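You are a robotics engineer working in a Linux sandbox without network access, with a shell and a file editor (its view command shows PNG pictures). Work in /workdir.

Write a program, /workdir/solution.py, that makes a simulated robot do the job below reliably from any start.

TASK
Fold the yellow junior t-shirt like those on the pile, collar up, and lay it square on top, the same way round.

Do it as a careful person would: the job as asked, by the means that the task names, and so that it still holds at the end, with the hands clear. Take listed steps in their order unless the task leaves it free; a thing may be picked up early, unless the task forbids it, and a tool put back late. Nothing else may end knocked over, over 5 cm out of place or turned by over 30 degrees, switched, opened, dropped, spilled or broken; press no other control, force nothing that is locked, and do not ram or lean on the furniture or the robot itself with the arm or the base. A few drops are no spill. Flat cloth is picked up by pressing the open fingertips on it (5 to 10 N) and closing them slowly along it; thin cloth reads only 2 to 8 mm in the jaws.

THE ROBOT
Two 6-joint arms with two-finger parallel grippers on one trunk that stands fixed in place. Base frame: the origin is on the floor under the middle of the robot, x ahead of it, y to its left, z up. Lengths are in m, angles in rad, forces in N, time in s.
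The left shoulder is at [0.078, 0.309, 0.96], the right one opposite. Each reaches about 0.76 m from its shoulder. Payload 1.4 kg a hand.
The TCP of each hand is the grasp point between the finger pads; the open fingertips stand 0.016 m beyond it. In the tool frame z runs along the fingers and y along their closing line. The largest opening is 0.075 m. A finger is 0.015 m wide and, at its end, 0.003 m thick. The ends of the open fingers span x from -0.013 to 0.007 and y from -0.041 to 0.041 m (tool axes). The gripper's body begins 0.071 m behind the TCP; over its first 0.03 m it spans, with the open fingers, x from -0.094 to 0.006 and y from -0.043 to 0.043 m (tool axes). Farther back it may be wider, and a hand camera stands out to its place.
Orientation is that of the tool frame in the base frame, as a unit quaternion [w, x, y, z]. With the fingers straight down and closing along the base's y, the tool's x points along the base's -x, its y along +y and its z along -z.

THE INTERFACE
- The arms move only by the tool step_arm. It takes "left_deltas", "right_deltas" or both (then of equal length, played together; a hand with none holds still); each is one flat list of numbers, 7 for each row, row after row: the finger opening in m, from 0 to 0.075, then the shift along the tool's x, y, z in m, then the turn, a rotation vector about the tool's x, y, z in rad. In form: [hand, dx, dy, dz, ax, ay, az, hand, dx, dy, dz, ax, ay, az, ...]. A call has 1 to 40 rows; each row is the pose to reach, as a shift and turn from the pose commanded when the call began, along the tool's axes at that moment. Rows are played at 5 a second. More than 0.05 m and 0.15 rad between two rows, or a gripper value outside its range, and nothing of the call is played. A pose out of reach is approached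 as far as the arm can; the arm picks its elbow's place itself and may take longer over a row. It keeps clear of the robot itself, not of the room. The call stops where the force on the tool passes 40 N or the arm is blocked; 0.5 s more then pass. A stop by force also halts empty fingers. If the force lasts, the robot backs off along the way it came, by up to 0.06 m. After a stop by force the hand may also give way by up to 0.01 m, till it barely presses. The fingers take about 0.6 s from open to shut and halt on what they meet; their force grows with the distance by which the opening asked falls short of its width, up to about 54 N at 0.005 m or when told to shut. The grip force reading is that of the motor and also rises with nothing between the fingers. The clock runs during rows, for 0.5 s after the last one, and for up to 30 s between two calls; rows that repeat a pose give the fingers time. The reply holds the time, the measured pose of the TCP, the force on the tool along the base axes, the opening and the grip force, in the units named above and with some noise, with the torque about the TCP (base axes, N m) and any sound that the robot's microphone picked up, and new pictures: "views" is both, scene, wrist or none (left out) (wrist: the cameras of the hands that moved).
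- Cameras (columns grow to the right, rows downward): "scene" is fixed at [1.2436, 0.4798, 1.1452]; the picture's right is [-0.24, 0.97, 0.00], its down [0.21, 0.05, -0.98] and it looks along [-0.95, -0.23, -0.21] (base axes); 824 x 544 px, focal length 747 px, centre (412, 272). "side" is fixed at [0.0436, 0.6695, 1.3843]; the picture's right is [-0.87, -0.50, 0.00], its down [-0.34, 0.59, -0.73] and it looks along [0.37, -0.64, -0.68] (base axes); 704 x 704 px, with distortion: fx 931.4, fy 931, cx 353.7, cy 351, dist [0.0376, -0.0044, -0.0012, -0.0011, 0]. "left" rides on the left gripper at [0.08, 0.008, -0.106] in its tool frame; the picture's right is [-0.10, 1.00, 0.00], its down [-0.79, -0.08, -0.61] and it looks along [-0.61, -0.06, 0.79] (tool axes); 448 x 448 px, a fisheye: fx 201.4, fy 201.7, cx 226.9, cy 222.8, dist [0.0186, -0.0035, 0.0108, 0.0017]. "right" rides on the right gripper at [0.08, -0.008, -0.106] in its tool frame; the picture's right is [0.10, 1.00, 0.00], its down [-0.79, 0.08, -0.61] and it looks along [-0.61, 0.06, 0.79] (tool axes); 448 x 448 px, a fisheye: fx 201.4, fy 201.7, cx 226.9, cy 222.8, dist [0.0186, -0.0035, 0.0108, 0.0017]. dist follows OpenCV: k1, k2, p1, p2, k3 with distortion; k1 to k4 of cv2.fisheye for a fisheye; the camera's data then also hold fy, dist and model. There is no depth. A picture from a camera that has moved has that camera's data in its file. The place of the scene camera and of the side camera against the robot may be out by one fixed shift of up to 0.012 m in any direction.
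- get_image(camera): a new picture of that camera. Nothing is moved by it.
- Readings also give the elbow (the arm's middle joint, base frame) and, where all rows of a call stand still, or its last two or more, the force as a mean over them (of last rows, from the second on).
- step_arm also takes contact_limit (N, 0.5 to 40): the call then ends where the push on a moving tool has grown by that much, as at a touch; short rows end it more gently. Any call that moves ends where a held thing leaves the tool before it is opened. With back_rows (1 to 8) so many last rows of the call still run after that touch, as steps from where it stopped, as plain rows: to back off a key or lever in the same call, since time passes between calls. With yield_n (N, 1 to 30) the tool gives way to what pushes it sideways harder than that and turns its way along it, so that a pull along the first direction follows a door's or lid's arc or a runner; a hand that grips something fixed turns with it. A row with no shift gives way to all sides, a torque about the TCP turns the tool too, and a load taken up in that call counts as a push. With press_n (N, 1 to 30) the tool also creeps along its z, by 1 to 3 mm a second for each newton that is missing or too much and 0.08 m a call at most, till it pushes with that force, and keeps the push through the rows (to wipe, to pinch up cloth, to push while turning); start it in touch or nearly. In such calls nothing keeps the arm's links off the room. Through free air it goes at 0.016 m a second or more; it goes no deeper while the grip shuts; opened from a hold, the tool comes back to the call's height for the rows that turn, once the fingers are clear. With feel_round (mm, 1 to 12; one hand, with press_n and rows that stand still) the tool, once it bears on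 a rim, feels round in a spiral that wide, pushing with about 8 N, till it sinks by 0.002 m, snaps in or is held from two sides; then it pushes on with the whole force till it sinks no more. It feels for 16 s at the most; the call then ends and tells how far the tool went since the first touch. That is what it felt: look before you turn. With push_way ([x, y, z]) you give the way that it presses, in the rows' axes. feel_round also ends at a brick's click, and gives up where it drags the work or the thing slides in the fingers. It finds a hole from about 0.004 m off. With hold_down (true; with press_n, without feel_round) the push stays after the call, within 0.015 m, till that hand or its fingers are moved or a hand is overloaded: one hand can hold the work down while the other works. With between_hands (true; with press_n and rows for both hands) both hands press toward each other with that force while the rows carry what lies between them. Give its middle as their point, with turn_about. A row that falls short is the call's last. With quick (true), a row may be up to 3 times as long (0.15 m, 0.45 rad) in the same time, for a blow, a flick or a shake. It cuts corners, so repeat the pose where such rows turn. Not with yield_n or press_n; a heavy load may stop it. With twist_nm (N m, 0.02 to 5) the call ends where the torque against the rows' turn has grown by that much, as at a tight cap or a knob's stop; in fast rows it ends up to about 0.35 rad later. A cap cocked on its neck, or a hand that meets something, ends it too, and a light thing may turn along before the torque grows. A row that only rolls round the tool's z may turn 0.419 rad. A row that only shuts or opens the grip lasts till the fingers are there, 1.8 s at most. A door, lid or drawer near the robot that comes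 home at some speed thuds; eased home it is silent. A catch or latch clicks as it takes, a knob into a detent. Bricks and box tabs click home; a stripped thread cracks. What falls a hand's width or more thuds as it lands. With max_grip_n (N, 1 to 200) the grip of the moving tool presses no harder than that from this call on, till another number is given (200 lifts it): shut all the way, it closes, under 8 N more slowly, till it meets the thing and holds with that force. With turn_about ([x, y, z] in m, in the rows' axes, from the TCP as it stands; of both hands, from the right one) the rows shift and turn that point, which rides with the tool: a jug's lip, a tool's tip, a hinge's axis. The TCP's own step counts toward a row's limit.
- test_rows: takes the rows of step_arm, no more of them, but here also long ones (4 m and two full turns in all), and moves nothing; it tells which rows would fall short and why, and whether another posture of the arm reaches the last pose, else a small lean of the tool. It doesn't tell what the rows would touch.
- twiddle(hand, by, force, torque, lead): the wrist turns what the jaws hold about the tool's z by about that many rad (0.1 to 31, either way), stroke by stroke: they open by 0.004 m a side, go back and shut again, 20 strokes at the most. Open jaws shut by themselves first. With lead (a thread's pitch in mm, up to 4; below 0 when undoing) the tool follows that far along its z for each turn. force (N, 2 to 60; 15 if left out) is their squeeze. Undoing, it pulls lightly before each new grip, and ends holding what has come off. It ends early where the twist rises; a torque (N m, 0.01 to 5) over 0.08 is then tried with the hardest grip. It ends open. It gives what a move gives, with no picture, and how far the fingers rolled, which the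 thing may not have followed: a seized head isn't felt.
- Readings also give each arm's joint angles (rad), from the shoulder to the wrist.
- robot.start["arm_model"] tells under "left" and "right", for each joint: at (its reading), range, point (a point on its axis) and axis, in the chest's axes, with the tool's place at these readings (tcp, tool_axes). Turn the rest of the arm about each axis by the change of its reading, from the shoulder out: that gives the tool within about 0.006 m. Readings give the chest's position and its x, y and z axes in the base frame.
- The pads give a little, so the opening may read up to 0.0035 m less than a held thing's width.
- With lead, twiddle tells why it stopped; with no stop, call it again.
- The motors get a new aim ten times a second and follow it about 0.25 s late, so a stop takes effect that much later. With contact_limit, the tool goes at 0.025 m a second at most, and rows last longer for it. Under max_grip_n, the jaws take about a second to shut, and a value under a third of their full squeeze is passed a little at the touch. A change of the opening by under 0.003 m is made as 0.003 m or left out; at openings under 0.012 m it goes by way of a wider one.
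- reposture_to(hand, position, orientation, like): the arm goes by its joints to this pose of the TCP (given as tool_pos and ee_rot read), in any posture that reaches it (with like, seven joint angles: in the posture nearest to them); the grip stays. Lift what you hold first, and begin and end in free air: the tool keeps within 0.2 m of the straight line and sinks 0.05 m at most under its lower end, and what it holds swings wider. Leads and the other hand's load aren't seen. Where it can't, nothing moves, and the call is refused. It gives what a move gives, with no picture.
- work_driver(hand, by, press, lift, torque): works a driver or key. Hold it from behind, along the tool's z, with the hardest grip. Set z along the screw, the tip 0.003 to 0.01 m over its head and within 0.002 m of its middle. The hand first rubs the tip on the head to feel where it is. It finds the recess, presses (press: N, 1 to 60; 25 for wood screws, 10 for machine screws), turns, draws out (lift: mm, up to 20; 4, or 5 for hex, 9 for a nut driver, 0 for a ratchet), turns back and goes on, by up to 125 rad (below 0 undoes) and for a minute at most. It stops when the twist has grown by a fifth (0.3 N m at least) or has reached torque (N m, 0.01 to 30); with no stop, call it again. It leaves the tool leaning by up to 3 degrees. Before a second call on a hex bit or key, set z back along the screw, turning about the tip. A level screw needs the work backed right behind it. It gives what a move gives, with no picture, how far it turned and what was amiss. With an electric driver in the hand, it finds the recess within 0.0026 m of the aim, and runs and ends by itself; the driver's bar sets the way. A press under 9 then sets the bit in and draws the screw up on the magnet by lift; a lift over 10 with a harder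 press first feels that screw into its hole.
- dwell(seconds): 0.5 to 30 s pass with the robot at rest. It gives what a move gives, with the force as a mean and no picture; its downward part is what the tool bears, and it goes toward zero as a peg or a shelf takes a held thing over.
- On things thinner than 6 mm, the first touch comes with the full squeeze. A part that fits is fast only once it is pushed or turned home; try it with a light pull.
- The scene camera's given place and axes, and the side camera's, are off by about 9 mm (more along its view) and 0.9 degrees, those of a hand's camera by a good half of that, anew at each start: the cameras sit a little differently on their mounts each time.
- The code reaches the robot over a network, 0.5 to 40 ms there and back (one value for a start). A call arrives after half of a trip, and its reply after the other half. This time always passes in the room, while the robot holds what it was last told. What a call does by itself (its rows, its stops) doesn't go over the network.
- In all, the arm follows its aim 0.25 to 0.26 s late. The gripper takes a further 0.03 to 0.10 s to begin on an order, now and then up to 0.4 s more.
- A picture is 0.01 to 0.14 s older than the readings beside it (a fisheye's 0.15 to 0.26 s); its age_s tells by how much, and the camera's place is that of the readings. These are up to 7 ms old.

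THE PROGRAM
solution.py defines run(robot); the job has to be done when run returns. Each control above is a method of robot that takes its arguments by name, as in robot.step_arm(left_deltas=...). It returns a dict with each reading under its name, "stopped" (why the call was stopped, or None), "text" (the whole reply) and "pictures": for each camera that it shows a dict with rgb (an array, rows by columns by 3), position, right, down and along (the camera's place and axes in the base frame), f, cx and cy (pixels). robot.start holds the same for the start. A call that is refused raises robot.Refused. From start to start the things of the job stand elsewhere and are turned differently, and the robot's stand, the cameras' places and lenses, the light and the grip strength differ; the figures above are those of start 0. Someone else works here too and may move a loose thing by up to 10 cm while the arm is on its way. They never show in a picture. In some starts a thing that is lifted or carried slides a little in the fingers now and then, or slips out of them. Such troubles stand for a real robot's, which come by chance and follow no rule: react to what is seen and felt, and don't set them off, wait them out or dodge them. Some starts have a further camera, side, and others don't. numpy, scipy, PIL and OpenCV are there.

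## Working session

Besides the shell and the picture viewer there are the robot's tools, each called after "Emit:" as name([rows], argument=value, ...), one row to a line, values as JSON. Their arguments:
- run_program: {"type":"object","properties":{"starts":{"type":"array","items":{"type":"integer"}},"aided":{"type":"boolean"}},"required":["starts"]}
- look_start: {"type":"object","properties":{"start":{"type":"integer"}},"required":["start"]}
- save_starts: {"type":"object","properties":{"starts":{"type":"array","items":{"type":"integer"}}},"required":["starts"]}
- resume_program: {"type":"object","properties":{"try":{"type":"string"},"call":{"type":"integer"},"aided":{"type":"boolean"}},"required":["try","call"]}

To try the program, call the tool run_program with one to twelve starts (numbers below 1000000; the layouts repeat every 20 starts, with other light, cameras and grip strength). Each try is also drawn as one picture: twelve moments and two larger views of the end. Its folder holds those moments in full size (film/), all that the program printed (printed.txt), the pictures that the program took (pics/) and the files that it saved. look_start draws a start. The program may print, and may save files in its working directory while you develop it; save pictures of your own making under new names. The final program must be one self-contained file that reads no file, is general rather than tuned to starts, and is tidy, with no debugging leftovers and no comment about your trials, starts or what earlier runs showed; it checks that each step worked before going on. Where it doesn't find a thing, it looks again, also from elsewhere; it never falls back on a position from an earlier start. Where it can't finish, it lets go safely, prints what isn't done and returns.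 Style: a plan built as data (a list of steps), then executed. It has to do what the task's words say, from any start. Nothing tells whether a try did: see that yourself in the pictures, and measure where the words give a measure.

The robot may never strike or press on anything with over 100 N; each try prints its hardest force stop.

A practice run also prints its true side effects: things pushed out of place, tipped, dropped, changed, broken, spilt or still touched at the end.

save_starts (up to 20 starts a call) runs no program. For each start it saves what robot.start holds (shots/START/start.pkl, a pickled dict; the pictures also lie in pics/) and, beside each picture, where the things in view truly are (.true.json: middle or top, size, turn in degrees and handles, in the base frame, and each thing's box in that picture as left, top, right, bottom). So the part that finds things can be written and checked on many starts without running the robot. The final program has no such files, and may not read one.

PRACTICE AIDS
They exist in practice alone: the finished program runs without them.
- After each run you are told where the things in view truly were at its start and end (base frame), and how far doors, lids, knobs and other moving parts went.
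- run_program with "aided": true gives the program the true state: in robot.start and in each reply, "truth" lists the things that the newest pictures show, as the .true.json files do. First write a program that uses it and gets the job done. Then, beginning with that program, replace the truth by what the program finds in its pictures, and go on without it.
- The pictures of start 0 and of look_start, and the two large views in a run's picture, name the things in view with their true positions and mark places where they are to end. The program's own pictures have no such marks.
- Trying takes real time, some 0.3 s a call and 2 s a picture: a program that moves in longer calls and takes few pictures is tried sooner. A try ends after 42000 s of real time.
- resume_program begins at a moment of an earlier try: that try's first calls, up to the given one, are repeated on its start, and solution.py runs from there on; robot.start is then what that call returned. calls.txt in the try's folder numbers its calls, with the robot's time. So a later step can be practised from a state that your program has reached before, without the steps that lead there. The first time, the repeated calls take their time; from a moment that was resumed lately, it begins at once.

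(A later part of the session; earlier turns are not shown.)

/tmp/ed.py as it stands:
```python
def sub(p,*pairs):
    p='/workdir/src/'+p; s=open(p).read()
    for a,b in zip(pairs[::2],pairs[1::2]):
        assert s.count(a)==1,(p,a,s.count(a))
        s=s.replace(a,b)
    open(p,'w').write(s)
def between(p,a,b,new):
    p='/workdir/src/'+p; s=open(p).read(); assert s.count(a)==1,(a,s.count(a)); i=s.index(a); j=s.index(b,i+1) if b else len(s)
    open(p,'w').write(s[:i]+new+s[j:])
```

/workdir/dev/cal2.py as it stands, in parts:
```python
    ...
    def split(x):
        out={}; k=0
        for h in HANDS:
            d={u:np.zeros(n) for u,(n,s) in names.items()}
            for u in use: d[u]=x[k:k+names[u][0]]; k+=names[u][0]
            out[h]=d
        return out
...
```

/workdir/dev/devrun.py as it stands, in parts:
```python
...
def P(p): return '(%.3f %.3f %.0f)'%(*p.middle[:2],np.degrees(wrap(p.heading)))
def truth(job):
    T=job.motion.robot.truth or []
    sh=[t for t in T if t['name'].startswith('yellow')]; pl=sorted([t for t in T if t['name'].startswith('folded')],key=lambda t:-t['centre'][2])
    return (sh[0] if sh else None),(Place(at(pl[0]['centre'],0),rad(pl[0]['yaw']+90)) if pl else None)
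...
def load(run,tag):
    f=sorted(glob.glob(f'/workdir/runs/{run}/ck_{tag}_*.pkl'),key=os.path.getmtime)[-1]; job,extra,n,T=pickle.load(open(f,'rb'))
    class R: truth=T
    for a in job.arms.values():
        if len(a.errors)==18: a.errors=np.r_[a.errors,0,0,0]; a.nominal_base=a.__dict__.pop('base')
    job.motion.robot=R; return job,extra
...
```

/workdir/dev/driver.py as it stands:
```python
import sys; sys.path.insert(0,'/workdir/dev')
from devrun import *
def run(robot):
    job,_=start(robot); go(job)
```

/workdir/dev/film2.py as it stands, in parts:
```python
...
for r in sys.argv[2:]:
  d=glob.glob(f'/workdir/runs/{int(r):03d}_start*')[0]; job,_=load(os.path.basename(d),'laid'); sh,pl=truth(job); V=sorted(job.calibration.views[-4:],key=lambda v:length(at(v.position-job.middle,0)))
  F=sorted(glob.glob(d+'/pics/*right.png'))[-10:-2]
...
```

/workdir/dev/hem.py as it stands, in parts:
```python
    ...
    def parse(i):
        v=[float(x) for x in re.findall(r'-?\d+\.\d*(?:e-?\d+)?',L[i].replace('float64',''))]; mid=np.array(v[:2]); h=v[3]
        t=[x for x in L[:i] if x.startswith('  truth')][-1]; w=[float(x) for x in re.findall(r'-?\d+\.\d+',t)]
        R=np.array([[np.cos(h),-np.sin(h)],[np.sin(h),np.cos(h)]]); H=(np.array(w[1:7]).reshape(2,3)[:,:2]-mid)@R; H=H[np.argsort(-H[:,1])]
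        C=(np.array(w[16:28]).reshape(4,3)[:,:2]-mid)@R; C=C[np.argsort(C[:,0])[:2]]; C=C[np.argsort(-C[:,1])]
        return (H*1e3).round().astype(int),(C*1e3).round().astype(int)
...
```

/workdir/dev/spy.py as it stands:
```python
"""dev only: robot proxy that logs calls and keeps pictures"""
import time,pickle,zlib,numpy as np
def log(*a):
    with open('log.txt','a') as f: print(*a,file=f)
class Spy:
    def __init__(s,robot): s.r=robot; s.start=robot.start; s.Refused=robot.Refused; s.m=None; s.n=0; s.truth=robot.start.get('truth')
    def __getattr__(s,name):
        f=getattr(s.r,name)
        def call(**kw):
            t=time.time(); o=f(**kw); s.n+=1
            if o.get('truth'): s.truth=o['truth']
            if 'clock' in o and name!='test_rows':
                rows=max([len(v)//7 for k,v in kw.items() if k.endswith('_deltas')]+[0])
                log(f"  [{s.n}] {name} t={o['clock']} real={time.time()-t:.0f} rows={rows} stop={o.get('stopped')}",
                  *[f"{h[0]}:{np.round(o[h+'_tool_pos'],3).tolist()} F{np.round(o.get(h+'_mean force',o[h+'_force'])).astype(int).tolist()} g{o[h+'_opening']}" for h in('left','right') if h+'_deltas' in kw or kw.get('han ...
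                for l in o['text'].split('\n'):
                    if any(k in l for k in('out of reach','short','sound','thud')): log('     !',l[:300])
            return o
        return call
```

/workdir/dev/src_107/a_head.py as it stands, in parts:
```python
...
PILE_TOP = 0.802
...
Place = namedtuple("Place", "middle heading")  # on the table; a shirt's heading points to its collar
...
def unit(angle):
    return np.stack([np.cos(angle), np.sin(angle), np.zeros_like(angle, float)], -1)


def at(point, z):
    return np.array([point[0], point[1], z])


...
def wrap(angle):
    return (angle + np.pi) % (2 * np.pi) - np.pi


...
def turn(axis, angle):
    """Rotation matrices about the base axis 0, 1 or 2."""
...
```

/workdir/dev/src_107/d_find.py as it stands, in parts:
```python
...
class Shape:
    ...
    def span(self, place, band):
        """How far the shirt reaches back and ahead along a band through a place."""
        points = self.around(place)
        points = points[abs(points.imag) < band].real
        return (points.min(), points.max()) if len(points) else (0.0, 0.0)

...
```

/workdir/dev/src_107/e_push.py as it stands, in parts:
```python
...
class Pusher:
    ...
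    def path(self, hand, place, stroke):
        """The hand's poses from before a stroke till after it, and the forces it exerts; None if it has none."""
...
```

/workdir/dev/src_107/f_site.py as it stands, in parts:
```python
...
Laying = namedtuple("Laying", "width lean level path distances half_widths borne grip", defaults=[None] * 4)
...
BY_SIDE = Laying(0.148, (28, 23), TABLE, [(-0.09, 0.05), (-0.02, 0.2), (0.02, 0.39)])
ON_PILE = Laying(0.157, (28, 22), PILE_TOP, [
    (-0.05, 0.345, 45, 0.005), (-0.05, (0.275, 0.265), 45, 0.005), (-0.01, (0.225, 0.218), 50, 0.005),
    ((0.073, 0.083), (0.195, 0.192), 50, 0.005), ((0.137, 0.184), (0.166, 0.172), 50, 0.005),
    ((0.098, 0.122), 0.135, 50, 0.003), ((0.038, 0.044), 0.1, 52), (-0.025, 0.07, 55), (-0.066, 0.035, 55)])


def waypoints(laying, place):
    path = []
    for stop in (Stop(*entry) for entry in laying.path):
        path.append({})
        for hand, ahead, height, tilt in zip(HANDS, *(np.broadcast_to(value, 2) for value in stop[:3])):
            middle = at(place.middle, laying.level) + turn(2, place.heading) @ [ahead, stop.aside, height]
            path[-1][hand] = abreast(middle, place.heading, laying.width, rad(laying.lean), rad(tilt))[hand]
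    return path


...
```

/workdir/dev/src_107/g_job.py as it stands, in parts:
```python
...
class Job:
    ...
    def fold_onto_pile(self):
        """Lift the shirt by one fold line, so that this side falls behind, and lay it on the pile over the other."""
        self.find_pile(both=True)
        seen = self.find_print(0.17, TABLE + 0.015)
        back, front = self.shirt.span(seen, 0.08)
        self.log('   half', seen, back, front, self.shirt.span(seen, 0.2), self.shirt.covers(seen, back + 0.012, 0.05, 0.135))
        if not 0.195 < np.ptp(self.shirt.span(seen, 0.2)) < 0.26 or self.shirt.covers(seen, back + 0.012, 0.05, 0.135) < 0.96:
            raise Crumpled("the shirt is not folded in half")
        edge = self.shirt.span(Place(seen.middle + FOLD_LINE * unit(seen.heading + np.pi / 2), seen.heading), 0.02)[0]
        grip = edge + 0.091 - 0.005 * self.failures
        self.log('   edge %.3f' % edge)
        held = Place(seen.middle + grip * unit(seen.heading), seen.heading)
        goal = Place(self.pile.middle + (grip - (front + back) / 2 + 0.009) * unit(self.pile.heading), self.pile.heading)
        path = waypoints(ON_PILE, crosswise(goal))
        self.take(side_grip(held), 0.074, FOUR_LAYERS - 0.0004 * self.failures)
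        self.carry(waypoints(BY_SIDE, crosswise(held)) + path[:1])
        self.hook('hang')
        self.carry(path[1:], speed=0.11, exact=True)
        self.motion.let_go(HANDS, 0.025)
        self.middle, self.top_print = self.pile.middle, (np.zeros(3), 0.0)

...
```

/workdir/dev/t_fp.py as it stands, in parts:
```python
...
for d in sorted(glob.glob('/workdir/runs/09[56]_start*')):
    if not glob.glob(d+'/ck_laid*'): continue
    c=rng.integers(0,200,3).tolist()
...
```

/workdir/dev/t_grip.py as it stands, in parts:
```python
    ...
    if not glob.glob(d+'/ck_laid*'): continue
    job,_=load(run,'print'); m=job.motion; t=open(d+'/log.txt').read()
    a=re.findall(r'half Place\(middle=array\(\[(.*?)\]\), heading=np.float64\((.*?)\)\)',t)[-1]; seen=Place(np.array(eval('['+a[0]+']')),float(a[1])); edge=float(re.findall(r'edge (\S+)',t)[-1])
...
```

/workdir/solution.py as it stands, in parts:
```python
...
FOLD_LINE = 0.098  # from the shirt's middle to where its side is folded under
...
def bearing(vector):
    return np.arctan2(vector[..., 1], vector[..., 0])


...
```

View /workdir/v/s.png

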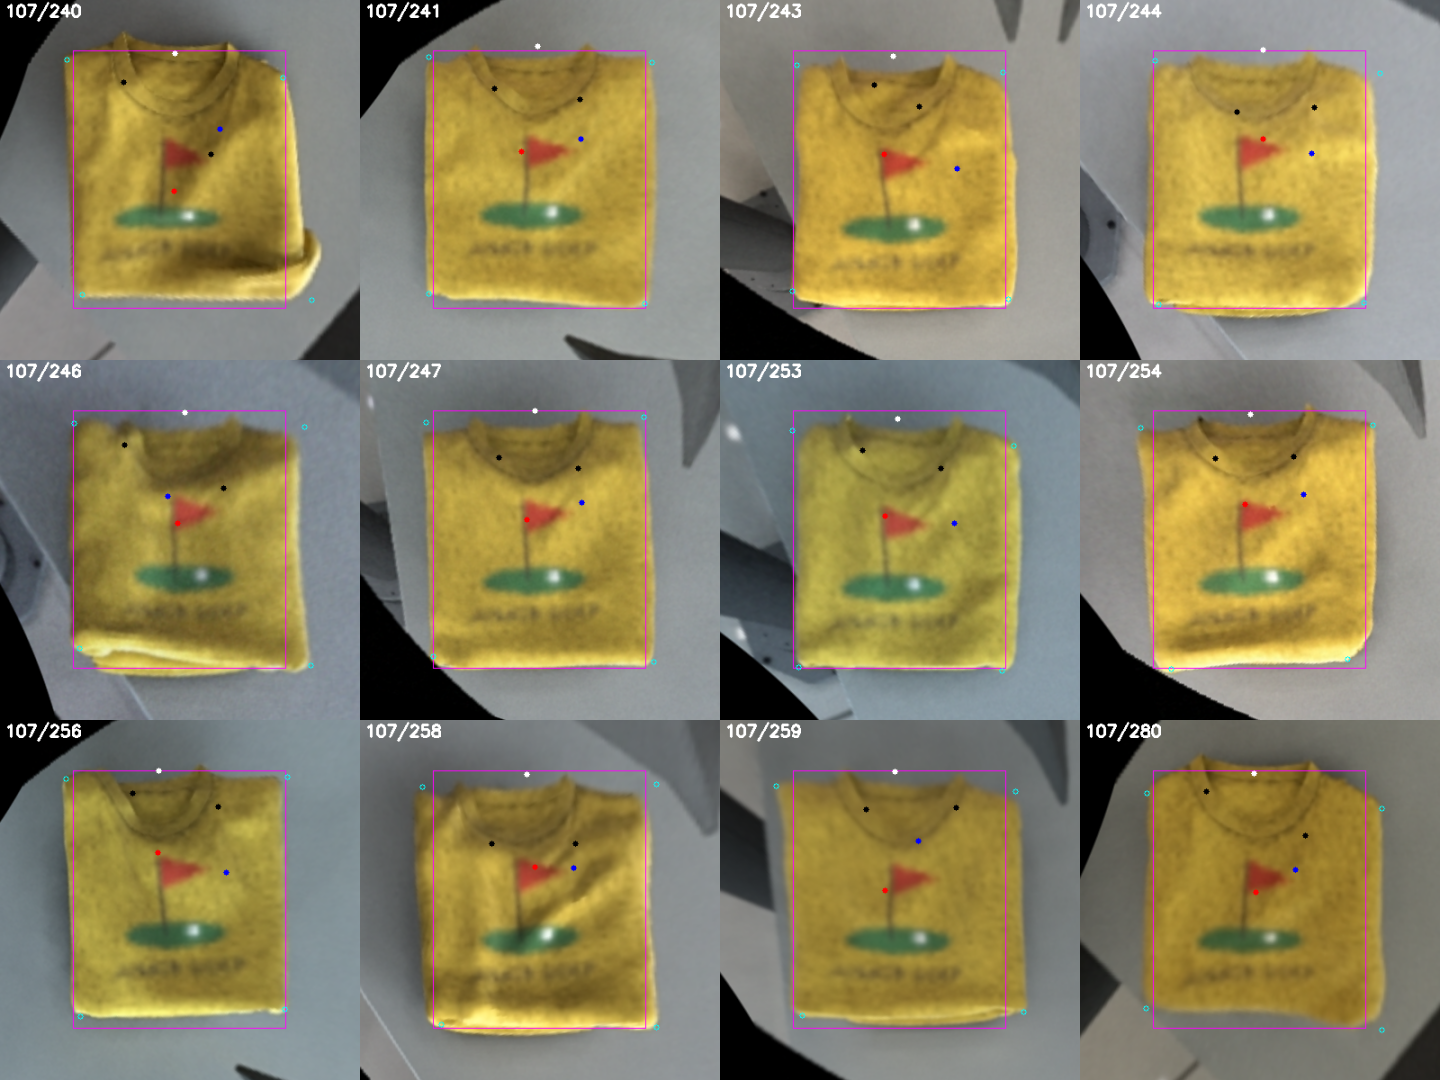

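```bash
cd /workdir/dev; cat > t_reg.py <<'E'
from devrun import *
import re
def rel(p,pl): return (np.array(p)-at(pl.middle,PILE_TOP))@turn(2,pl.heading)*1e3
rows=[]
for d in sorted(sum([glob.glob(f'/workdir/runs/{int(r):03d}_start*') for r in sys.argv[1:]],[])):
    run=os.path.basename(d)
    if not glob.glob(d+'/ck_laid*'): continue
    job,_=load(run,'laid'); sh,pl=truth(job); C=np.array([rel(p,pl) for p in sh['corners']]); c=[C[(C[:,:2]@s).argmax()] for s in([-1,1],[-1,-1],[1,1],[1,-1])]
    perr=rel(job.pile.middle,pl); aerr=np.degrees(wrap(job.pile.heading-pl.heading))
    job,_=load(run,'print'); t=open(d+'/log.txt').read(); l=[x for x in t.split('\n') if x.startswith('   half')][-1]; v=[float(x) for x in re.findall(r'-?\d+\.\d*(?:e-?\d+)?',l.replace('float64',''))]
    seen=Place(np.array([v[0],v[1],0]),v[3]); back=v[4]; took=re.findall(r'took \[(.*?)\]',t)[-1]
    E=[job.shirt.span(Place(seen.middle+a*unit(seen.heading),seen.heading+np.pi/2),.008) for a in(back+.03,back+.08,back+.13)]
    hs,_=truth(job); neck=(np.array(hs['neck'])-seen.middle)@turn(2,seen.heading)*1e3
    print(run,'FL %4.0f FR %4.0f CL %4.0f CR %4.0f'%tuple(x[1] for x in c),'| right',np.round([e[0]*1e3 for e in E]),'left',np.round([e[1]*1e3 for e in E]),'back %.0f'%(back*1e3),'neck',neck[:2].round(),'pile err',perr[:2].round(),'%.0f'%aerr,took,'B',P(pl))
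E
python3 t_reg.py 107 95 96
```

```text
095_start103 FL   93 FR  -59 CL   96 CR  -88 | right [-168. -202. -203.] left [162. 199. 211.] back -118 neck [98. -5.] pile err [ 0. -1.] 0 0.0061, 0.0065 B (0.423 -0.311 71)
095_start104 FL   83 FR  -89 CL  105 CR  -99 | right [-163. -195. -208.] left [168. 173. 185.] back -128 neck [107. -11.] pile err [4. 4.] -0 0.0058, 0.0065 B (0.617 -0.182 90)
095_start106 FL   91 FR  -82 CL   95 CR  -88 | right [-172. -214. -238.] left [156. 178. 193.] back -126 neck [104.   2.] pile err [1. 1.] -1 0.007, 0.0067 B (0.609 -0.171 97)
095_start107 FL   92 FR  -66 CL  104 CR  -91 | right [-176. -199. -215.] left [153. 185. 208.] back -121 neck [105.   4.] pile err [1. 3.] -0 0.0063, 0.0063 B (0.456 -0.275 70)
095_start110 FL   91 FR  -83 CL  113 CR  -95 | right [-166. -214. -227.] left [156. 179. 201.] back -121 neck [99. -6.] pile err [-0.  4.] -1 0.0067, 0.0067 B (0.402 -0.313 91)
095_start113 FL   98 FR  -74 CL  102 CR  -90 | right [-168. -192. -211.] left [163. 175. 195.] back -122 neck [106.  -1.] pile err [ 2. -3.] -0 0.006, 0.0064 B (0.457 -0.273 69)
095_start114 FL  103 FR  -68 CL   97 CR  -93 | right [-169. -208. -237.] left [154. 164. 191.] back -133 neck [110.  -5.] pile err [1. 3.] -1 0.0059, 0.0063 B (0.393 -0.319 85)
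095_start118 FL   95 FR  -75 CL   96 CR -104 | right [-159. -180. -199.] left [161. 188. 197.] back -124 neck [106.  -0.] pile err [1. 6.] -1 0.0065, 0.0061 B (0.642 -0.179 86)
095_start119 FL   97 FR  -67 CL  103 CR  -93 | right [-167. -206. -233.] left [149. 165. 184.] back -130 neck [100. -11.] pile err [3. 2.] -0 0.0058, 0.006 B (0.430 -0.279 60)
095_start124 FL   90 FR  -83 CL   97 CR  -98 | right [-165. -197. -211.] left [160. 177. 195.] back -122 neck [99. -7.] pile err [3. 4.] -1 0.0063, 0.0064 B (0.627 -0.177 92)
095_start126 FL   91 FR  -82 CL  108 CR  -89 | right [-162. -185. -200.] left [162. 179. 204.] back -120 neck [107.   4.] pile err [1. 2.] -0 0.006, 0.0058 B (0.613 -0.184 93)
096_start203 FL   89 FR  -79 CL   93 CR  -97 | right [-166. -190. -193.] left [169. 202. 203.] back -115 neck [102.  -6.] pile err [-0. -3.] 1 0.007, 0.0062 B (0.429 -0.324 72)
096_start204 FL   91 FR  -91 CL   96 CR  -96 | right [-167. -190. -203.] left [159. 196. 218.] back -123 neck [105.  -3.] pile err [3. 5.] -1 0.0062, 0.006 B (0.621 -0.160 92)
096_start206 FL   92 FR  -79 CL  101 CR -112 | right [-172. -209. -217.] left [156. 170. 183.] back -124 neck [97. -8.] pile err [1. 2.] -1 0.0059, 0.0059 B (0.620 -0.158 104)
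096_start210 FL   95 FR  -58 CL   82 CR  -89 | right [-180. -195. -213.] left [136. 158. 180.] back -123 neck [115.  -9.] pile err [0. 3.] -0 0.007, 0.0064 B (0.425 -0.282 70)
096_start214 FL   94 FR  -72 CL   91 CR  -88 | right [-174. -208. -223.] left [152. 157. 172.] back -137 neck [104.  -7.] pile err [1. 3.] -0 0.0061, 0.0061 B (0.393 -0.293 78)
096_start216 FL   92 FR  -75 CL   95 CR  -94 | right [-166. -196. -207.] left [158. 181. 202.] back -120 neck [98. -2.] pile err [2. 3.] -1 0.0062, 0.0065 B (0.437 -0.266 69)
096_start218 FL   84 FR  -80 CL   86 CR -107 | right [-163. -193. -206.] left [164. 172. 198.] back -129 neck [102.  -9.] pile err [2. 4.] -0 0.0063, 0.0071 B (0.619 -0.193 92)
096_start224 FL   93 FR  -65 CL   92 CR -105 | right [-169. -216. -233.] left [162. 196. 220.] back -126 neck [ 99. -11.] pile err [3. 5.] -1 0.0065, 0.0073 B (0.627 -0.164 102)
096_start226 FL   86 FR  -81 CL   99 CR  -77 | right [-166. -197. -210.] left [159. 168. 179.] back -129 neck [100. -12.] pile err [2. 1.] -0 0.0062, 0.0073 B (0.620 -0.162 102)
096_start238 FL   88 FR  -82 CL  102 CR  -98 | right [-168. -206. -226.] left [154. 180. 205.] back -126 neck [107.  -0.] pile err [1. 5.] -0 0.0067, 0.0076 B (0.631 -0.200 96)
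107_start240 FL   86 FR -118 CL  101 CR  -92 | right [-156. -218. -223.] left [167. 178. 191.] back -120 neck [103.  -5.] pile err [4. 2.] -1 0.0061, 0.007 B (0.400 0.331 93)
107_start241 FL   99 FR  -94 CL   99 CR -100 | right [-167. -194. -211.] left [158. 180. 191.] back -124 neck [98. -6.] pile err [3. 1.] -1 0.0062, 0.0062 B (0.394 -0.286 90)
107_start243 FL   95 FR  -97 CL   91 CR  -92 | right [-167. -204. -209.] left [156. 174. 191.] back -118 neck [102.  -1.] pile err [ 1. -0.] -0 0.0061, 0.0068 B (0.430 -0.261 63)
107_start244 FL   90 FR  -93 CL   93 CR -108 | right [-163. -198. -205.] left [159. 175. 194.] back -131 neck [ 97. -17.] pile err [3. 2.] -1 0.0065, 0.0072 B (0.589 -0.155 95)
107_start246 FL   89 FR -117 CL   94 CR -111 | right [-169. -217. -233.] left [154. 171. 190.] back -124 neck [102.  -7.] pile err [2. 1.] -1 0.0065, 0.0062 B (0.582 -0.151 103)
107_start247 FL   94 FR -102 CL  101 CR  -93 | right [-167. -188. -206.] left [154. 181. 199.] back -127 neck [104.  -8.] pile err [0. 3.] 0 0.0065, 0.006 B (0.464 -0.266 82)
107_start253 FL   90 FR  -92 CL   95 CR -102 | right [-170. -210. -210.] left [156. 180. 195.] back -121 neck [99. -2.] pile err [ 3. -0.] -1 0.0082, 0.0062 B (0.436 -0.274 68)
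107_start254 FL   79 FR  -79 CL  106 CR -101 | right [-165. -198. -205.] left [159. 177. 194.] back -124 neck [97. -8.] pile err [2. 1.] -0 0.0067, 0.0061 B (0.398 -0.277 78)
107_start256 FL   88 FR  -94 CL  101 CR  -97 | right [-168. -224. -242.] left [157. 191. 200.] back -120 neck [96. -2.] pile err [4. 3.] -1 0.0068, 0.0061 B (0.411 -0.294 86)
107_start258 FL   87 FR -105 CL  105 CR -105 | right [-166. -200. -205.] left [158. 176. 197.] back -123 neck [101.  -6.] pile err [2. 6.] -1 0.0066, 0.0066 B (0.615 -0.148 102)
107_start259 FL   87 FR -111 CL  110 CR -103 | right [-156. -186. -189.] left [168. 185. 194.] back -120 neck [98. -5.] pile err [ 2. -0.] -1 0.0066, 0.0065 B (0.428 -0.258 84)
107_start280 FL  101 FR -109 CL  100 CR -109 | right [-184. -201. -191.] left [161. 176. 193.] back -107 neck [107.   4.] pile err [6. 2.] -1 0.0069, 0.0065 B (0.410 0.324 91)
```

```bash
cd /workdir/dev; python3 t_reg.py 107 95 96 > /tmp/reg.txt; python3 - <<'E'
import re,numpy as np
np.set_printoptions(precision=2,suppress=True,linewidth=200)
R=[]
for l in open('/tmp/reg.txt'):
    n=int(l[9:12]); new=l.startswith('107'); v=[float(x) for x in re.findall(r'-?\d+\.?\d*',l[12:])]
    if n==280: continue
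    R.append((new,n%20 in(4,6,18),*v[:4],v[4],v[7],v[5],v[12],v[14]))
R=np.array(R,float); new,far,FL,FR,CL,CR,r,l,r2,neck,pe=R.T; c=(r+l)/2
print('c mean',c.mean(),c.std(),'r',r.mean())
for name,y in (('FL',FL),('FR',FR),('CL',CL),('CR',CR)):
  for fn,F in (('none',[]),('r',[r-r.mean()]),('c',[c-c.mean()]),('c+far',[c-c.mean(),far-far.mean()])):
    X=np.column_stack([1-new,new,*F]); b=np.linalg.lstsq(X,y,rcond=None)[0]; print(name,fn,b,'sd %.1f'%np.sqrt(((y-X@b)**2).sum()/(len(y)-len(b))))
E
```

```text
c mean -4.390625 5.216761410048863 r -166.875
FL none [91.81 89.45] sd 4.8
FL r [91.48 90.09 -0.32] sd 4.6
FL c [91.56 89.92 -0.36] sd 4.5
FL c+far [91.88 89.33 -0.29 -3.06] sd 4.3
FR none [ -75.71 -100.18] sd 10.1
FR r [-76.77 -98.17  -1.02] sd 9.0
FR c [-76.34 -98.98  -0.92] sd 9.0
FR c+far [ -75.57 -100.45   -0.75   -7.58] sd 8.3
CL none [97.76 99.64] sd 6.8
CL r [98.31 98.6   0.53] sd 6.4
CL c [98.07 99.05  0.45] sd 6.4
CL c+far [98.27 98.66  0.5  -2.  ] sd 6.5
CR none [ -94.81 -100.36] sd 7.4
CR r [-95.03 -99.95  -0.21] sd 7.5
CR c [ -94.98 -100.05   -0.24] sd 7.4
CR c+far [ -94.27 -101.39   -0.09   -6.92] sd 6.7
```

```bash
cd /tmp; cat > e1.py <<'E'
from ed import *
between('f_site.py','ON_PILE = Laying(','\n\ndef waypoints','''ON_PILE = Laying(0.157, (28, 22), PILE_TOP, [
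    (-0.05, 0.345, 45, 0.005), (-0.05, (0.275, 0.265), 45, 0.005), ((-0.012, -0.015), (0.225, 0.218), 50, 0.005),
    ((0.066, 0.077), (0.195, 0.192), 50, 0.005), ((0.124, 0.173), (0.166, 0.172), 50, 0.005),
    ((0.089, 0.114), 0.135, 50, 0.003), ((0.034, 0.038), 0.1, 52), (-0.026, 0.07, 55), ((-0.063, -0.067), 0.035, 55)])
''')
sub('g_job.py','''        edge = self.shirt.span(Place(seen.middle + FOLD_LINE * unit(seen.heading + np.pi / 2), seen.heading), 0.02)[0]
''','''        left = unit(seen.heading + np.pi / 2)
        aside = np.mean(self.shirt.span(Place(seen.middle + (back + 0.03) * unit(seen.heading), bearing(left)), 0.008))
        seen = seen._replace(middle=seen.middle + np.clip(0.7 * aside + 0.003, -0.008, 0.008) * left)  # both flaps alike
        edge = self.shirt.span(Place(seen.middle + FOLD_LINE * left, seen.heading), 0.02)[0]
''',"self.log('   edge %.3f' % edge)","self.log('   edge %.3f aside %.3f' % (edge, aside))")
E
python3 e1.py; cd /workdir; python3 dev/build.py; cp dev/driver.py solution.py; python3 -c "import sys; sys.path.insert(0,'dev'); import main"
```

```text
(no output)
```

Emit:
run_program(starts=[260,264,266,278,242,245,248,249,250,251,252,255], aided=true)

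```text
start 260: the program ran to its end; ended at 934 s after 453 calls; force stops 0; side effects: junior tee on the floor; picture: runs/108_start260/film.png
truly, at the start (base frame, m): yellow junior t-shirt middle [0.365, 0.343, 0.77], its own corners (two of the hem, then the upper outer ends) [[0.351, 0.309, 0.742], [0.389, 0.337, 0.742], [0.456, 0.342, 0.741], [0.277, 0.381, 0.741]], the middle of its top edge [0.379, 0.406, 0.741], 21% lying open; folded yellow t-shirt middle [0.538, 0.168, 0.792], turned -35.0 degrees; folded yellow t-shirt middle [0.534, 0.172, 0.771], turned -33.0 degrees; folded yellow t-shirt middle [0.542, 0.174, 0.75], turned -36.0 degrees
truly, at the end (base frame, m): yellow junior t-shirt middle [0.453, -0.039, 0.021], its own corners (two of the hem, then the upper outer ends) [[0.422, 0.046, 0.004], [0.423, 0.026, 0.036], [0.391, -0.126, 0.001], [0.395, 0.0, 0.015]], the middle of its top edge [0.341, -0.005, 0.035], 24% lying open; folded yellow t-shirt middle [0.543, 0.169, 0.792], turned -35.0 degrees; folded yellow t-shirt middle [0.541, 0.178, 0.771], turned -33.0 degrees; folded yellow t-shirt middle [0.539, 0.173, 0.75], turned -27.0 degrees
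Could not make room to spread the shirt: the pile is not where it should be
Could not fold its sides under and lay it on the pile: a hand got too little cloth
Could not fold its sides under and lay it on the pile: a hand got too little cloth
Could not fold its sides under and lay it on the pile: the loose shirt is not in sight
Could not fold its sides under and lay it on the pile: the loose shirt is not in sight
Not done: fold its sides under and lay it on the pile; pat the folded shirt even

start 264: the program ran to its end; ended at 513 s after 250 calls; force stops 0; side effects: none; picture: runs/108_start264/film.png
truly, at the start (base frame, m): yellow junior t-shirt middle [0.45, 0.074, 0.77], its own corners (two of the hem, then the upper outer ends) [[0.423, 0.049, 0.742], [0.469, 0.059, 0.742], [0.532, 0.033, 0.741], [0.387, 0.146, 0.741]], the middle of its top edge [0.49, 0.125, 0.741], 20% lying open
truly, at the end (base frame, m): yellow junior t-shirt middle [0.691, -0.088, 0.814], its own corners (two of the hem, then the upper outer ends) [[0.692, -0.001, 0.812], [0.761, -0.046, 0.805], [0.7, -0.066, 0.803], [0.723, -0.081, 0.814]], the middle of its top edge [0.763, 0.009, 0.804], 31% lying open; folded yellow t-shirt middle [0.691, -0.077, 0.792], turned -37.0 degrees; folded yellow t-shirt middle [0.69, -0.072, 0.771], turned -36.0 degrees; folded yellow t-shirt middle [0.696, -0.073, 0.75], turned -37.0 degrees
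The shirt lies folded on the pile.

start 266: the program ran to its end; ended at 511 s after 241 calls; force stops 0; side effects: none; picture: runs/108_start266/film.png
truly, at the start (base frame, m): yellow junior t-shirt middle [0.441, 0.092, 0.77], its own corners (two of the hem, then the upper outer ends) [[0.41, 0.074, 0.742], [0.457, 0.073, 0.742], [0.513, 0.035, 0.741], [0.395, 0.176, 0.741]], the middle of its top edge [0.491, 0.134, 0.741], 21% lying open
truly, at the end (base frame, m): yellow junior t-shirt middle [0.682, -0.004, 0.816], its own corners (two of the hem, then the upper outer ends) [[0.724, 0.065, 0.807], [0.745, 0.022, 0.809], [0.709, -0.002, 0.81], [0.723, -0.009, 0.82]], the middle of its top edge [0.789, 0.052, 0.804], 30% lying open; folded yellow t-shirt middle [0.689, 0.007, 0.792], turned -56.0 degrees; folded yellow t-shirt middle [0.694, 0.003, 0.771], turned -53.0 degrees; folded yellow t-shirt middle [0.701, 0.001, 0.75], turned -53.0 degrees
The shirt lies folded on the pile.

start 278: the program ran to its end; ended at 264 s after 87 calls; force stops 0; side effects: none; picture: runs/108_start278/film.png
truly, at the start (base frame, m): yellow junior t-shirt middle [0.371, 0.094, 0.77], its own corners (two of the hem, then the upper outer ends) [[0.343, 0.07, 0.742], [0.39, 0.079, 0.742], [0.452, 0.052, 0.741], [0.31, 0.168, 0.741]], the middle of its top edge [0.412, 0.145, 0.741], 21% lying open; folded yellow t-shirt middle [0.639, -0.129, 0.792], turned -19.0 degrees; folded yellow t-shirt middle [0.642, -0.133, 0.771], turned -18.0 degrees; folded yellow t-shirt middle [0.649, -0.129, 0.75], turned -21.0 degrees
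truly, at the end (base frame, m): yellow junior t-shirt middle [0.474, 0.239, 0.745], its own corners (two of the hem, then the upper outer ends) [[0.256, 0.39, 0.742], [0.273, 0.092, 0.742], [0.563, 0.035, 0.741], [0.578, 0.39, 0.741]], the middle of its top edge [0.668, 0.244, 0.742], 88% lying open; folded yellow t-shirt middle [0.641, -0.126, 0.792], turned -18.0 degrees; folded yellow t-shirt middle [0.644, -0.131, 0.771], turned -17.0 degrees; folded yellow t-shirt middle [0.65, -0.129, 0.75], turned -18.0 degrees
Could not make room to fold it: the pile is not where it should be
Could not make room to fold it: the pile is not where it should be
Could not make room to fold it: the pile is not where it should be
Not done: make room to fold it; fold the shirt in half; have the pile where both hands reach it; fold its sides under and lay it on the pile; pat the folded shirt even

start 242: the program ran to its end; ended at 481 s after 220 calls; force stops 0; side effects: none; picture: runs/108_start242/film.png
truly, at the start (base frame, m): yellow junior t-shirt middle [0.389, 0.029, 0.77], its own corners (two of the hem, then the upper outer ends) [[0.353, 0.024, 0.742], [0.397, 0.006, 0.742], [0.436, -0.049, 0.741], [0.376, 0.124, 0.741]], the middle of its top edge [0.451, 0.051, 0.741], 20% lying open; folded yellow t-shirt middle [0.436, -0.319, 0.792], turned -114.0 degrees; folded yellow t-shirt middle [0.433, -0.317, 0.771], turned -113.0 degrees; folded yellow t-shirt middle [0.436, -0.323, 0.75], turned -115.0 degrees
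truly, at the end (base frame, m): yellow junior t-shirt middle [0.403, -0.305, 0.813], its own corners (two of the hem, then the upper outer ends) [[0.493, -0.299, 0.807], [0.454, -0.359, 0.806], [0.435, -0.297, 0.803], [0.433, -0.34, 0.808]], the middle of its top edge [0.516, -0.353, 0.804], 33% lying open; folded yellow t-shirt middle [0.421, -0.312, 0.792], turned -117.0 degrees; folded yellow t-shirt middle [0.418, -0.308, 0.771], turned -116.0 degrees; folded yellow t-shirt middle [0.42, -0.312, 0.75], turned -116.0 degrees
The shirt lies folded on the pile.

start 245: the program ran to its end; ended at 428 s after 177 calls; force stops 0; side effects: none; picture: runs/108_start245/film.png
truly, at the start (base frame, m): yellow junior t-shirt middle [0.426, -0.106, 0.77], its own corners (two of the hem, then the upper outer ends) [[0.39, -0.107, 0.742], [0.432, -0.129, 0.742], [0.464, -0.189, 0.741], [0.423, -0.01, 0.741]], the middle of its top edge [0.49, -0.091, 0.741], 21% lying open; folded yellow t-shirt middle [0.467, -0.351, 0.792], turned -78.0 degrees; folded yellow t-shirt middle [0.467, -0.347, 0.771], turned -77.0 degrees; folded yellow t-shirt middle [0.475, -0.35, 0.75], turned -80.0 degrees
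truly, at the end (base frame, m): yellow junior t-shirt middle [0.447, -0.347, 0.813], its own corners (two of the hem, then the upper outer ends) [[0.533, -0.3, 0.805], [0.518, -0.368, 0.805], [0.463, -0.335, 0.803], [0.495, -0.377, 0.812]], the middle of its top edge [0.567, -0.327, 0.804], 31% lying open; folded yellow t-shirt middle [0.457, -0.348, 0.792], turned -84.0 degrees; folded yellow t-shirt middle [0.458, -0.343, 0.771], turned -83.0 degrees; folded yellow t-shirt middle [0.462, -0.346, 0.75], turned -83.0 degrees
The shirt lies folded on the pile.

start 248: the program ran to its end; ended at 489 s after 243 calls; force stops 0; side effects: none; picture: runs/108_start248/film.png
truly, at the start (base frame, m): yellow junior t-shirt middle [0.572, -0.162, 0.77], its own corners (two of the hem, then the upper outer ends) [[0.536, -0.16, 0.742], [0.575, -0.186, 0.742], [0.602, -0.248, 0.741], [0.578, -0.066, 0.741]], the middle of its top edge [0.637, -0.153, 0.741], 21% lying open; folded yellow t-shirt middle [0.553, -0.465, 0.792], turned -115.0 degrees; folded yellow t-shirt middle [0.55, -0.461, 0.771], turned -114.0 degrees; folded yellow t-shirt middle [0.553, -0.468, 0.75], turned -117.0 degrees
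truly, at the end (base frame, m): yellow junior t-shirt middle [0.555, -0.466, 0.814], its own corners (two of the hem, then the upper outer ends) [[0.638, -0.476, 0.804], [0.606, -0.507, 0.81], [0.594, -0.465, 0.803], [0.553, -0.511, 0.816]], the middle of its top edge [0.67, -0.501, 0.804], 31% lying open; folded yellow t-shirt middle [0.571, -0.469, 0.792], turned -116.0 degrees; folded yellow t-shirt middle [0.568, -0.465, 0.771], turned -115.0 degrees; folded yellow t-shirt middle [0.571, -0.47, 0.75], turned -115.0 degrees
The shirt lies folded on the pile.

start 249: the program ran to its end; ended at 440 s after 194 calls; force stops 0; side effects: none; picture: runs/108_start249/film.png
truly, at the start (base frame, m): yellow junior t-shirt middle [0.399, -0.022, 0.77], its own corners (two of the hem, then the upper outer ends) [[0.367, -0.041, 0.742], [0.415, -0.041, 0.742], [0.471, -0.079, 0.741], [0.352, 0.061, 0.741]], the middle of its top edge [0.449, 0.019, 0.741], 21% lying open; folded yellow t-shirt middle [0.393, -0.268, 0.792], turned -77.0 degrees; folded yellow t-shirt middle [0.393, -0.265, 0.771], turned -76.0 degrees; folded yellow t-shirt middle [0.4, -0.268, 0.75], turned -78.0 degrees
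truly, at the end (base frame, m): yellow junior t-shirt middle [0.382, -0.261, 0.814], its own corners (two of the hem, then the upper outer ends) [[0.447, -0.223, 0.807], [0.456, -0.276, 0.811], [0.405, -0.254, 0.803], [0.432, -0.292, 0.817]], the middle of its top edge [0.505, -0.248, 0.802], 31% lying open; folded yellow t-shirt middle [0.39, -0.26, 0.792], turned -84.0 degrees; folded yellow t-shirt middle [0.391, -0.255, 0.771], turned -83.0 degrees; folded yellow t-shirt middle [0.394, -0.257, 0.75], turned -84.0 degrees
The shirt lies folded on the pile.

start 250: the program ran to its end; ended at 448 s after 193 calls; force stops 0; side effects: none; picture: runs/108_start250/film.png
truly, at the start (base frame, m): yellow junior t-shirt middle [0.37, -0.038, 0.77], its own corners (two of the hem, then the upper outer ends) [[0.334, -0.039, 0.742], [0.374, -0.062, 0.742], [0.405, -0.123, 0.741], [0.371, 0.057, 0.741]], the middle of its top edge [0.434, -0.027, 0.741], 20% lying open; folded yellow t-shirt middle [0.43, -0.311, 0.792], turned -92.0 degrees; folded yellow t-shirt middle [0.429, -0.311, 0.771], turned -91.0 degrees; folded yellow t-shirt middle [0.434, -0.319, 0.75], turned -93.0 degrees
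truly, at the end (base frame, m): yellow junior t-shirt middle [0.41, -0.309, 0.814], its own corners (two of the hem, then the upper outer ends) [[0.492, -0.282, 0.804], [0.476, -0.347, 0.807], [0.454, -0.3, 0.803], [0.429, -0.349, 0.812]], the middle of its top edge [0.527, -0.302, 0.804], 31% lying open; folded yellow t-shirt middle [0.423, -0.309, 0.792], turned -94.0 degrees; folded yellow t-shirt middle [0.422, -0.312, 0.771], turned -93.0 degrees; folded yellow t-shirt middle [0.425, -0.312, 0.75], turned -92.0 degrees
The shirt lies folded on the pile.

start 251: the program ran to its end; ended at 465 s after 219 calls; force stops 0; side effects: none; picture: runs/108_start251/film.png
truly, at the start (base frame, m): yellow junior t-shirt middle [0.518, -0.159, 0.77], its own corners (two of the hem, then the upper outer ends) [[0.483, -0.168, 0.742], [0.528, -0.18, 0.742], [0.573, -0.231, 0.741], [0.493, -0.066, 0.741]], the middle of its top edge [0.577, -0.13, 0.741], 21% lying open; folded yellow t-shirt middle [0.543, -0.444, 0.792], turned -59.0 degrees; folded yellow t-shirt middle [0.541, -0.449, 0.771], turned -58.0 degrees; folded yellow t-shirt middle [0.549, -0.45, 0.75], turned -61.0 degrees
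truly, at the end (base frame, m): yellow junior t-shirt middle [0.531, -0.463, 0.813], its own corners (two of the hem, then the upper outer ends) [[0.597, -0.418, 0.804], [0.623, -0.461, 0.804], [0.538, -0.446, 0.803], [0.58, -0.488, 0.814]], the middle of its top edge [0.635, -0.403, 0.804], 30% lying open; folded yellow t-shirt middle [0.536, -0.453, 0.792], turned -63.0 degrees; folded yellow t-shirt middle [0.535, -0.458, 0.771], turned -62.0 degrees; folded yellow t-shirt middle [0.538, -0.458, 0.75], turned -61.0 degrees; junior price sign middle [0.95, -0.57, 0.805], turned -90.0 degrees
The shirt lies folded on the pile.

start 252: the program ran to its end; ended at 441 s after 199 calls; force stops 0; side effects: none; picture: runs/108_start252/film.png
truly, at the start (base frame, m): yellow junior t-shirt middle [0.428, -0.197, 0.77], its own corners (two of the hem, then the upper outer ends) [[0.393, -0.207, 0.742], [0.438, -0.22, 0.742], [0.482, -0.271, 0.741], [0.405, -0.105, 0.741]], the middle of its top edge [0.487, -0.17, 0.741], 21% lying open; folded yellow t-shirt middle [0.477, -0.478, 0.792], turned -86.0 degrees; folded yellow t-shirt middle [0.478, -0.475, 0.771], turned -85.0 degrees; folded yellow t-shirt middle [0.484, -0.482, 0.75], turned -88.0 degrees
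truly, at the end (base frame, m): yellow junior t-shirt middle [0.44, -0.476, 0.814], its own corners (two of the hem, then the upper outer ends) [[0.519, -0.446, 0.811], [0.52, -0.5, 0.804], [0.468, -0.466, 0.803], [0.477, -0.518, 0.813]], the middle of its top edge [0.563, -0.468, 0.804], 30% lying open; folded yellow t-shirt middle [0.46, -0.471, 0.792], turned -90.0 degrees; folded yellow t-shirt middle [0.461, -0.471, 0.771], turned -89.0 degrees; folded yellow t-shirt middle [0.463, -0.475, 0.75], turned -89.0 degrees
The shirt lies folded on the pile.

start 255: the program ran to its end; ended at 432 s after 187 calls; force stops 0; side effects: none; picture: runs/108_start255/film.png
truly, at the start (base frame, m): yellow junior t-shirt middle [0.314, -0.119, 0.77], its own corners (two of the hem, then the upper outer ends) [[0.279, -0.129, 0.742], [0.324, -0.14, 0.742], [0.37, -0.191, 0.741], [0.289, -0.026, 0.741]], the middle of its top edge [0.372, -0.09, 0.741], 21% lying open; folded yellow t-shirt middle [0.392, -0.386, 0.792], turned -58.0 degrees; folded yellow t-shirt middle [0.39, -0.391, 0.771], turned -57.0 degrees; folded yellow t-shirt middle [0.399, -0.392, 0.75], turned -59.0 degrees
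truly, at the end (base frame, m): yellow junior t-shirt middle [0.377, -0.399, 0.814], its own corners (two of the hem, then the upper outer ends) [[0.432, -0.319, 0.811], [0.446, -0.389, 0.805], [0.398, -0.39, 0.809], [0.428, -0.417, 0.816]], the middle of its top edge [0.482, -0.334, 0.805], 32% lying open; folded yellow t-shirt middle [0.389, -0.393, 0.792], turned -65.0 degrees; folded yellow t-shirt middle [0.388, -0.398, 0.771], turned -64.0 degrees; folded yellow t-shirt middle [0.391, -0.401, 0.75], turned -65.0 degrees
The shirt lies folded on the pile.
```

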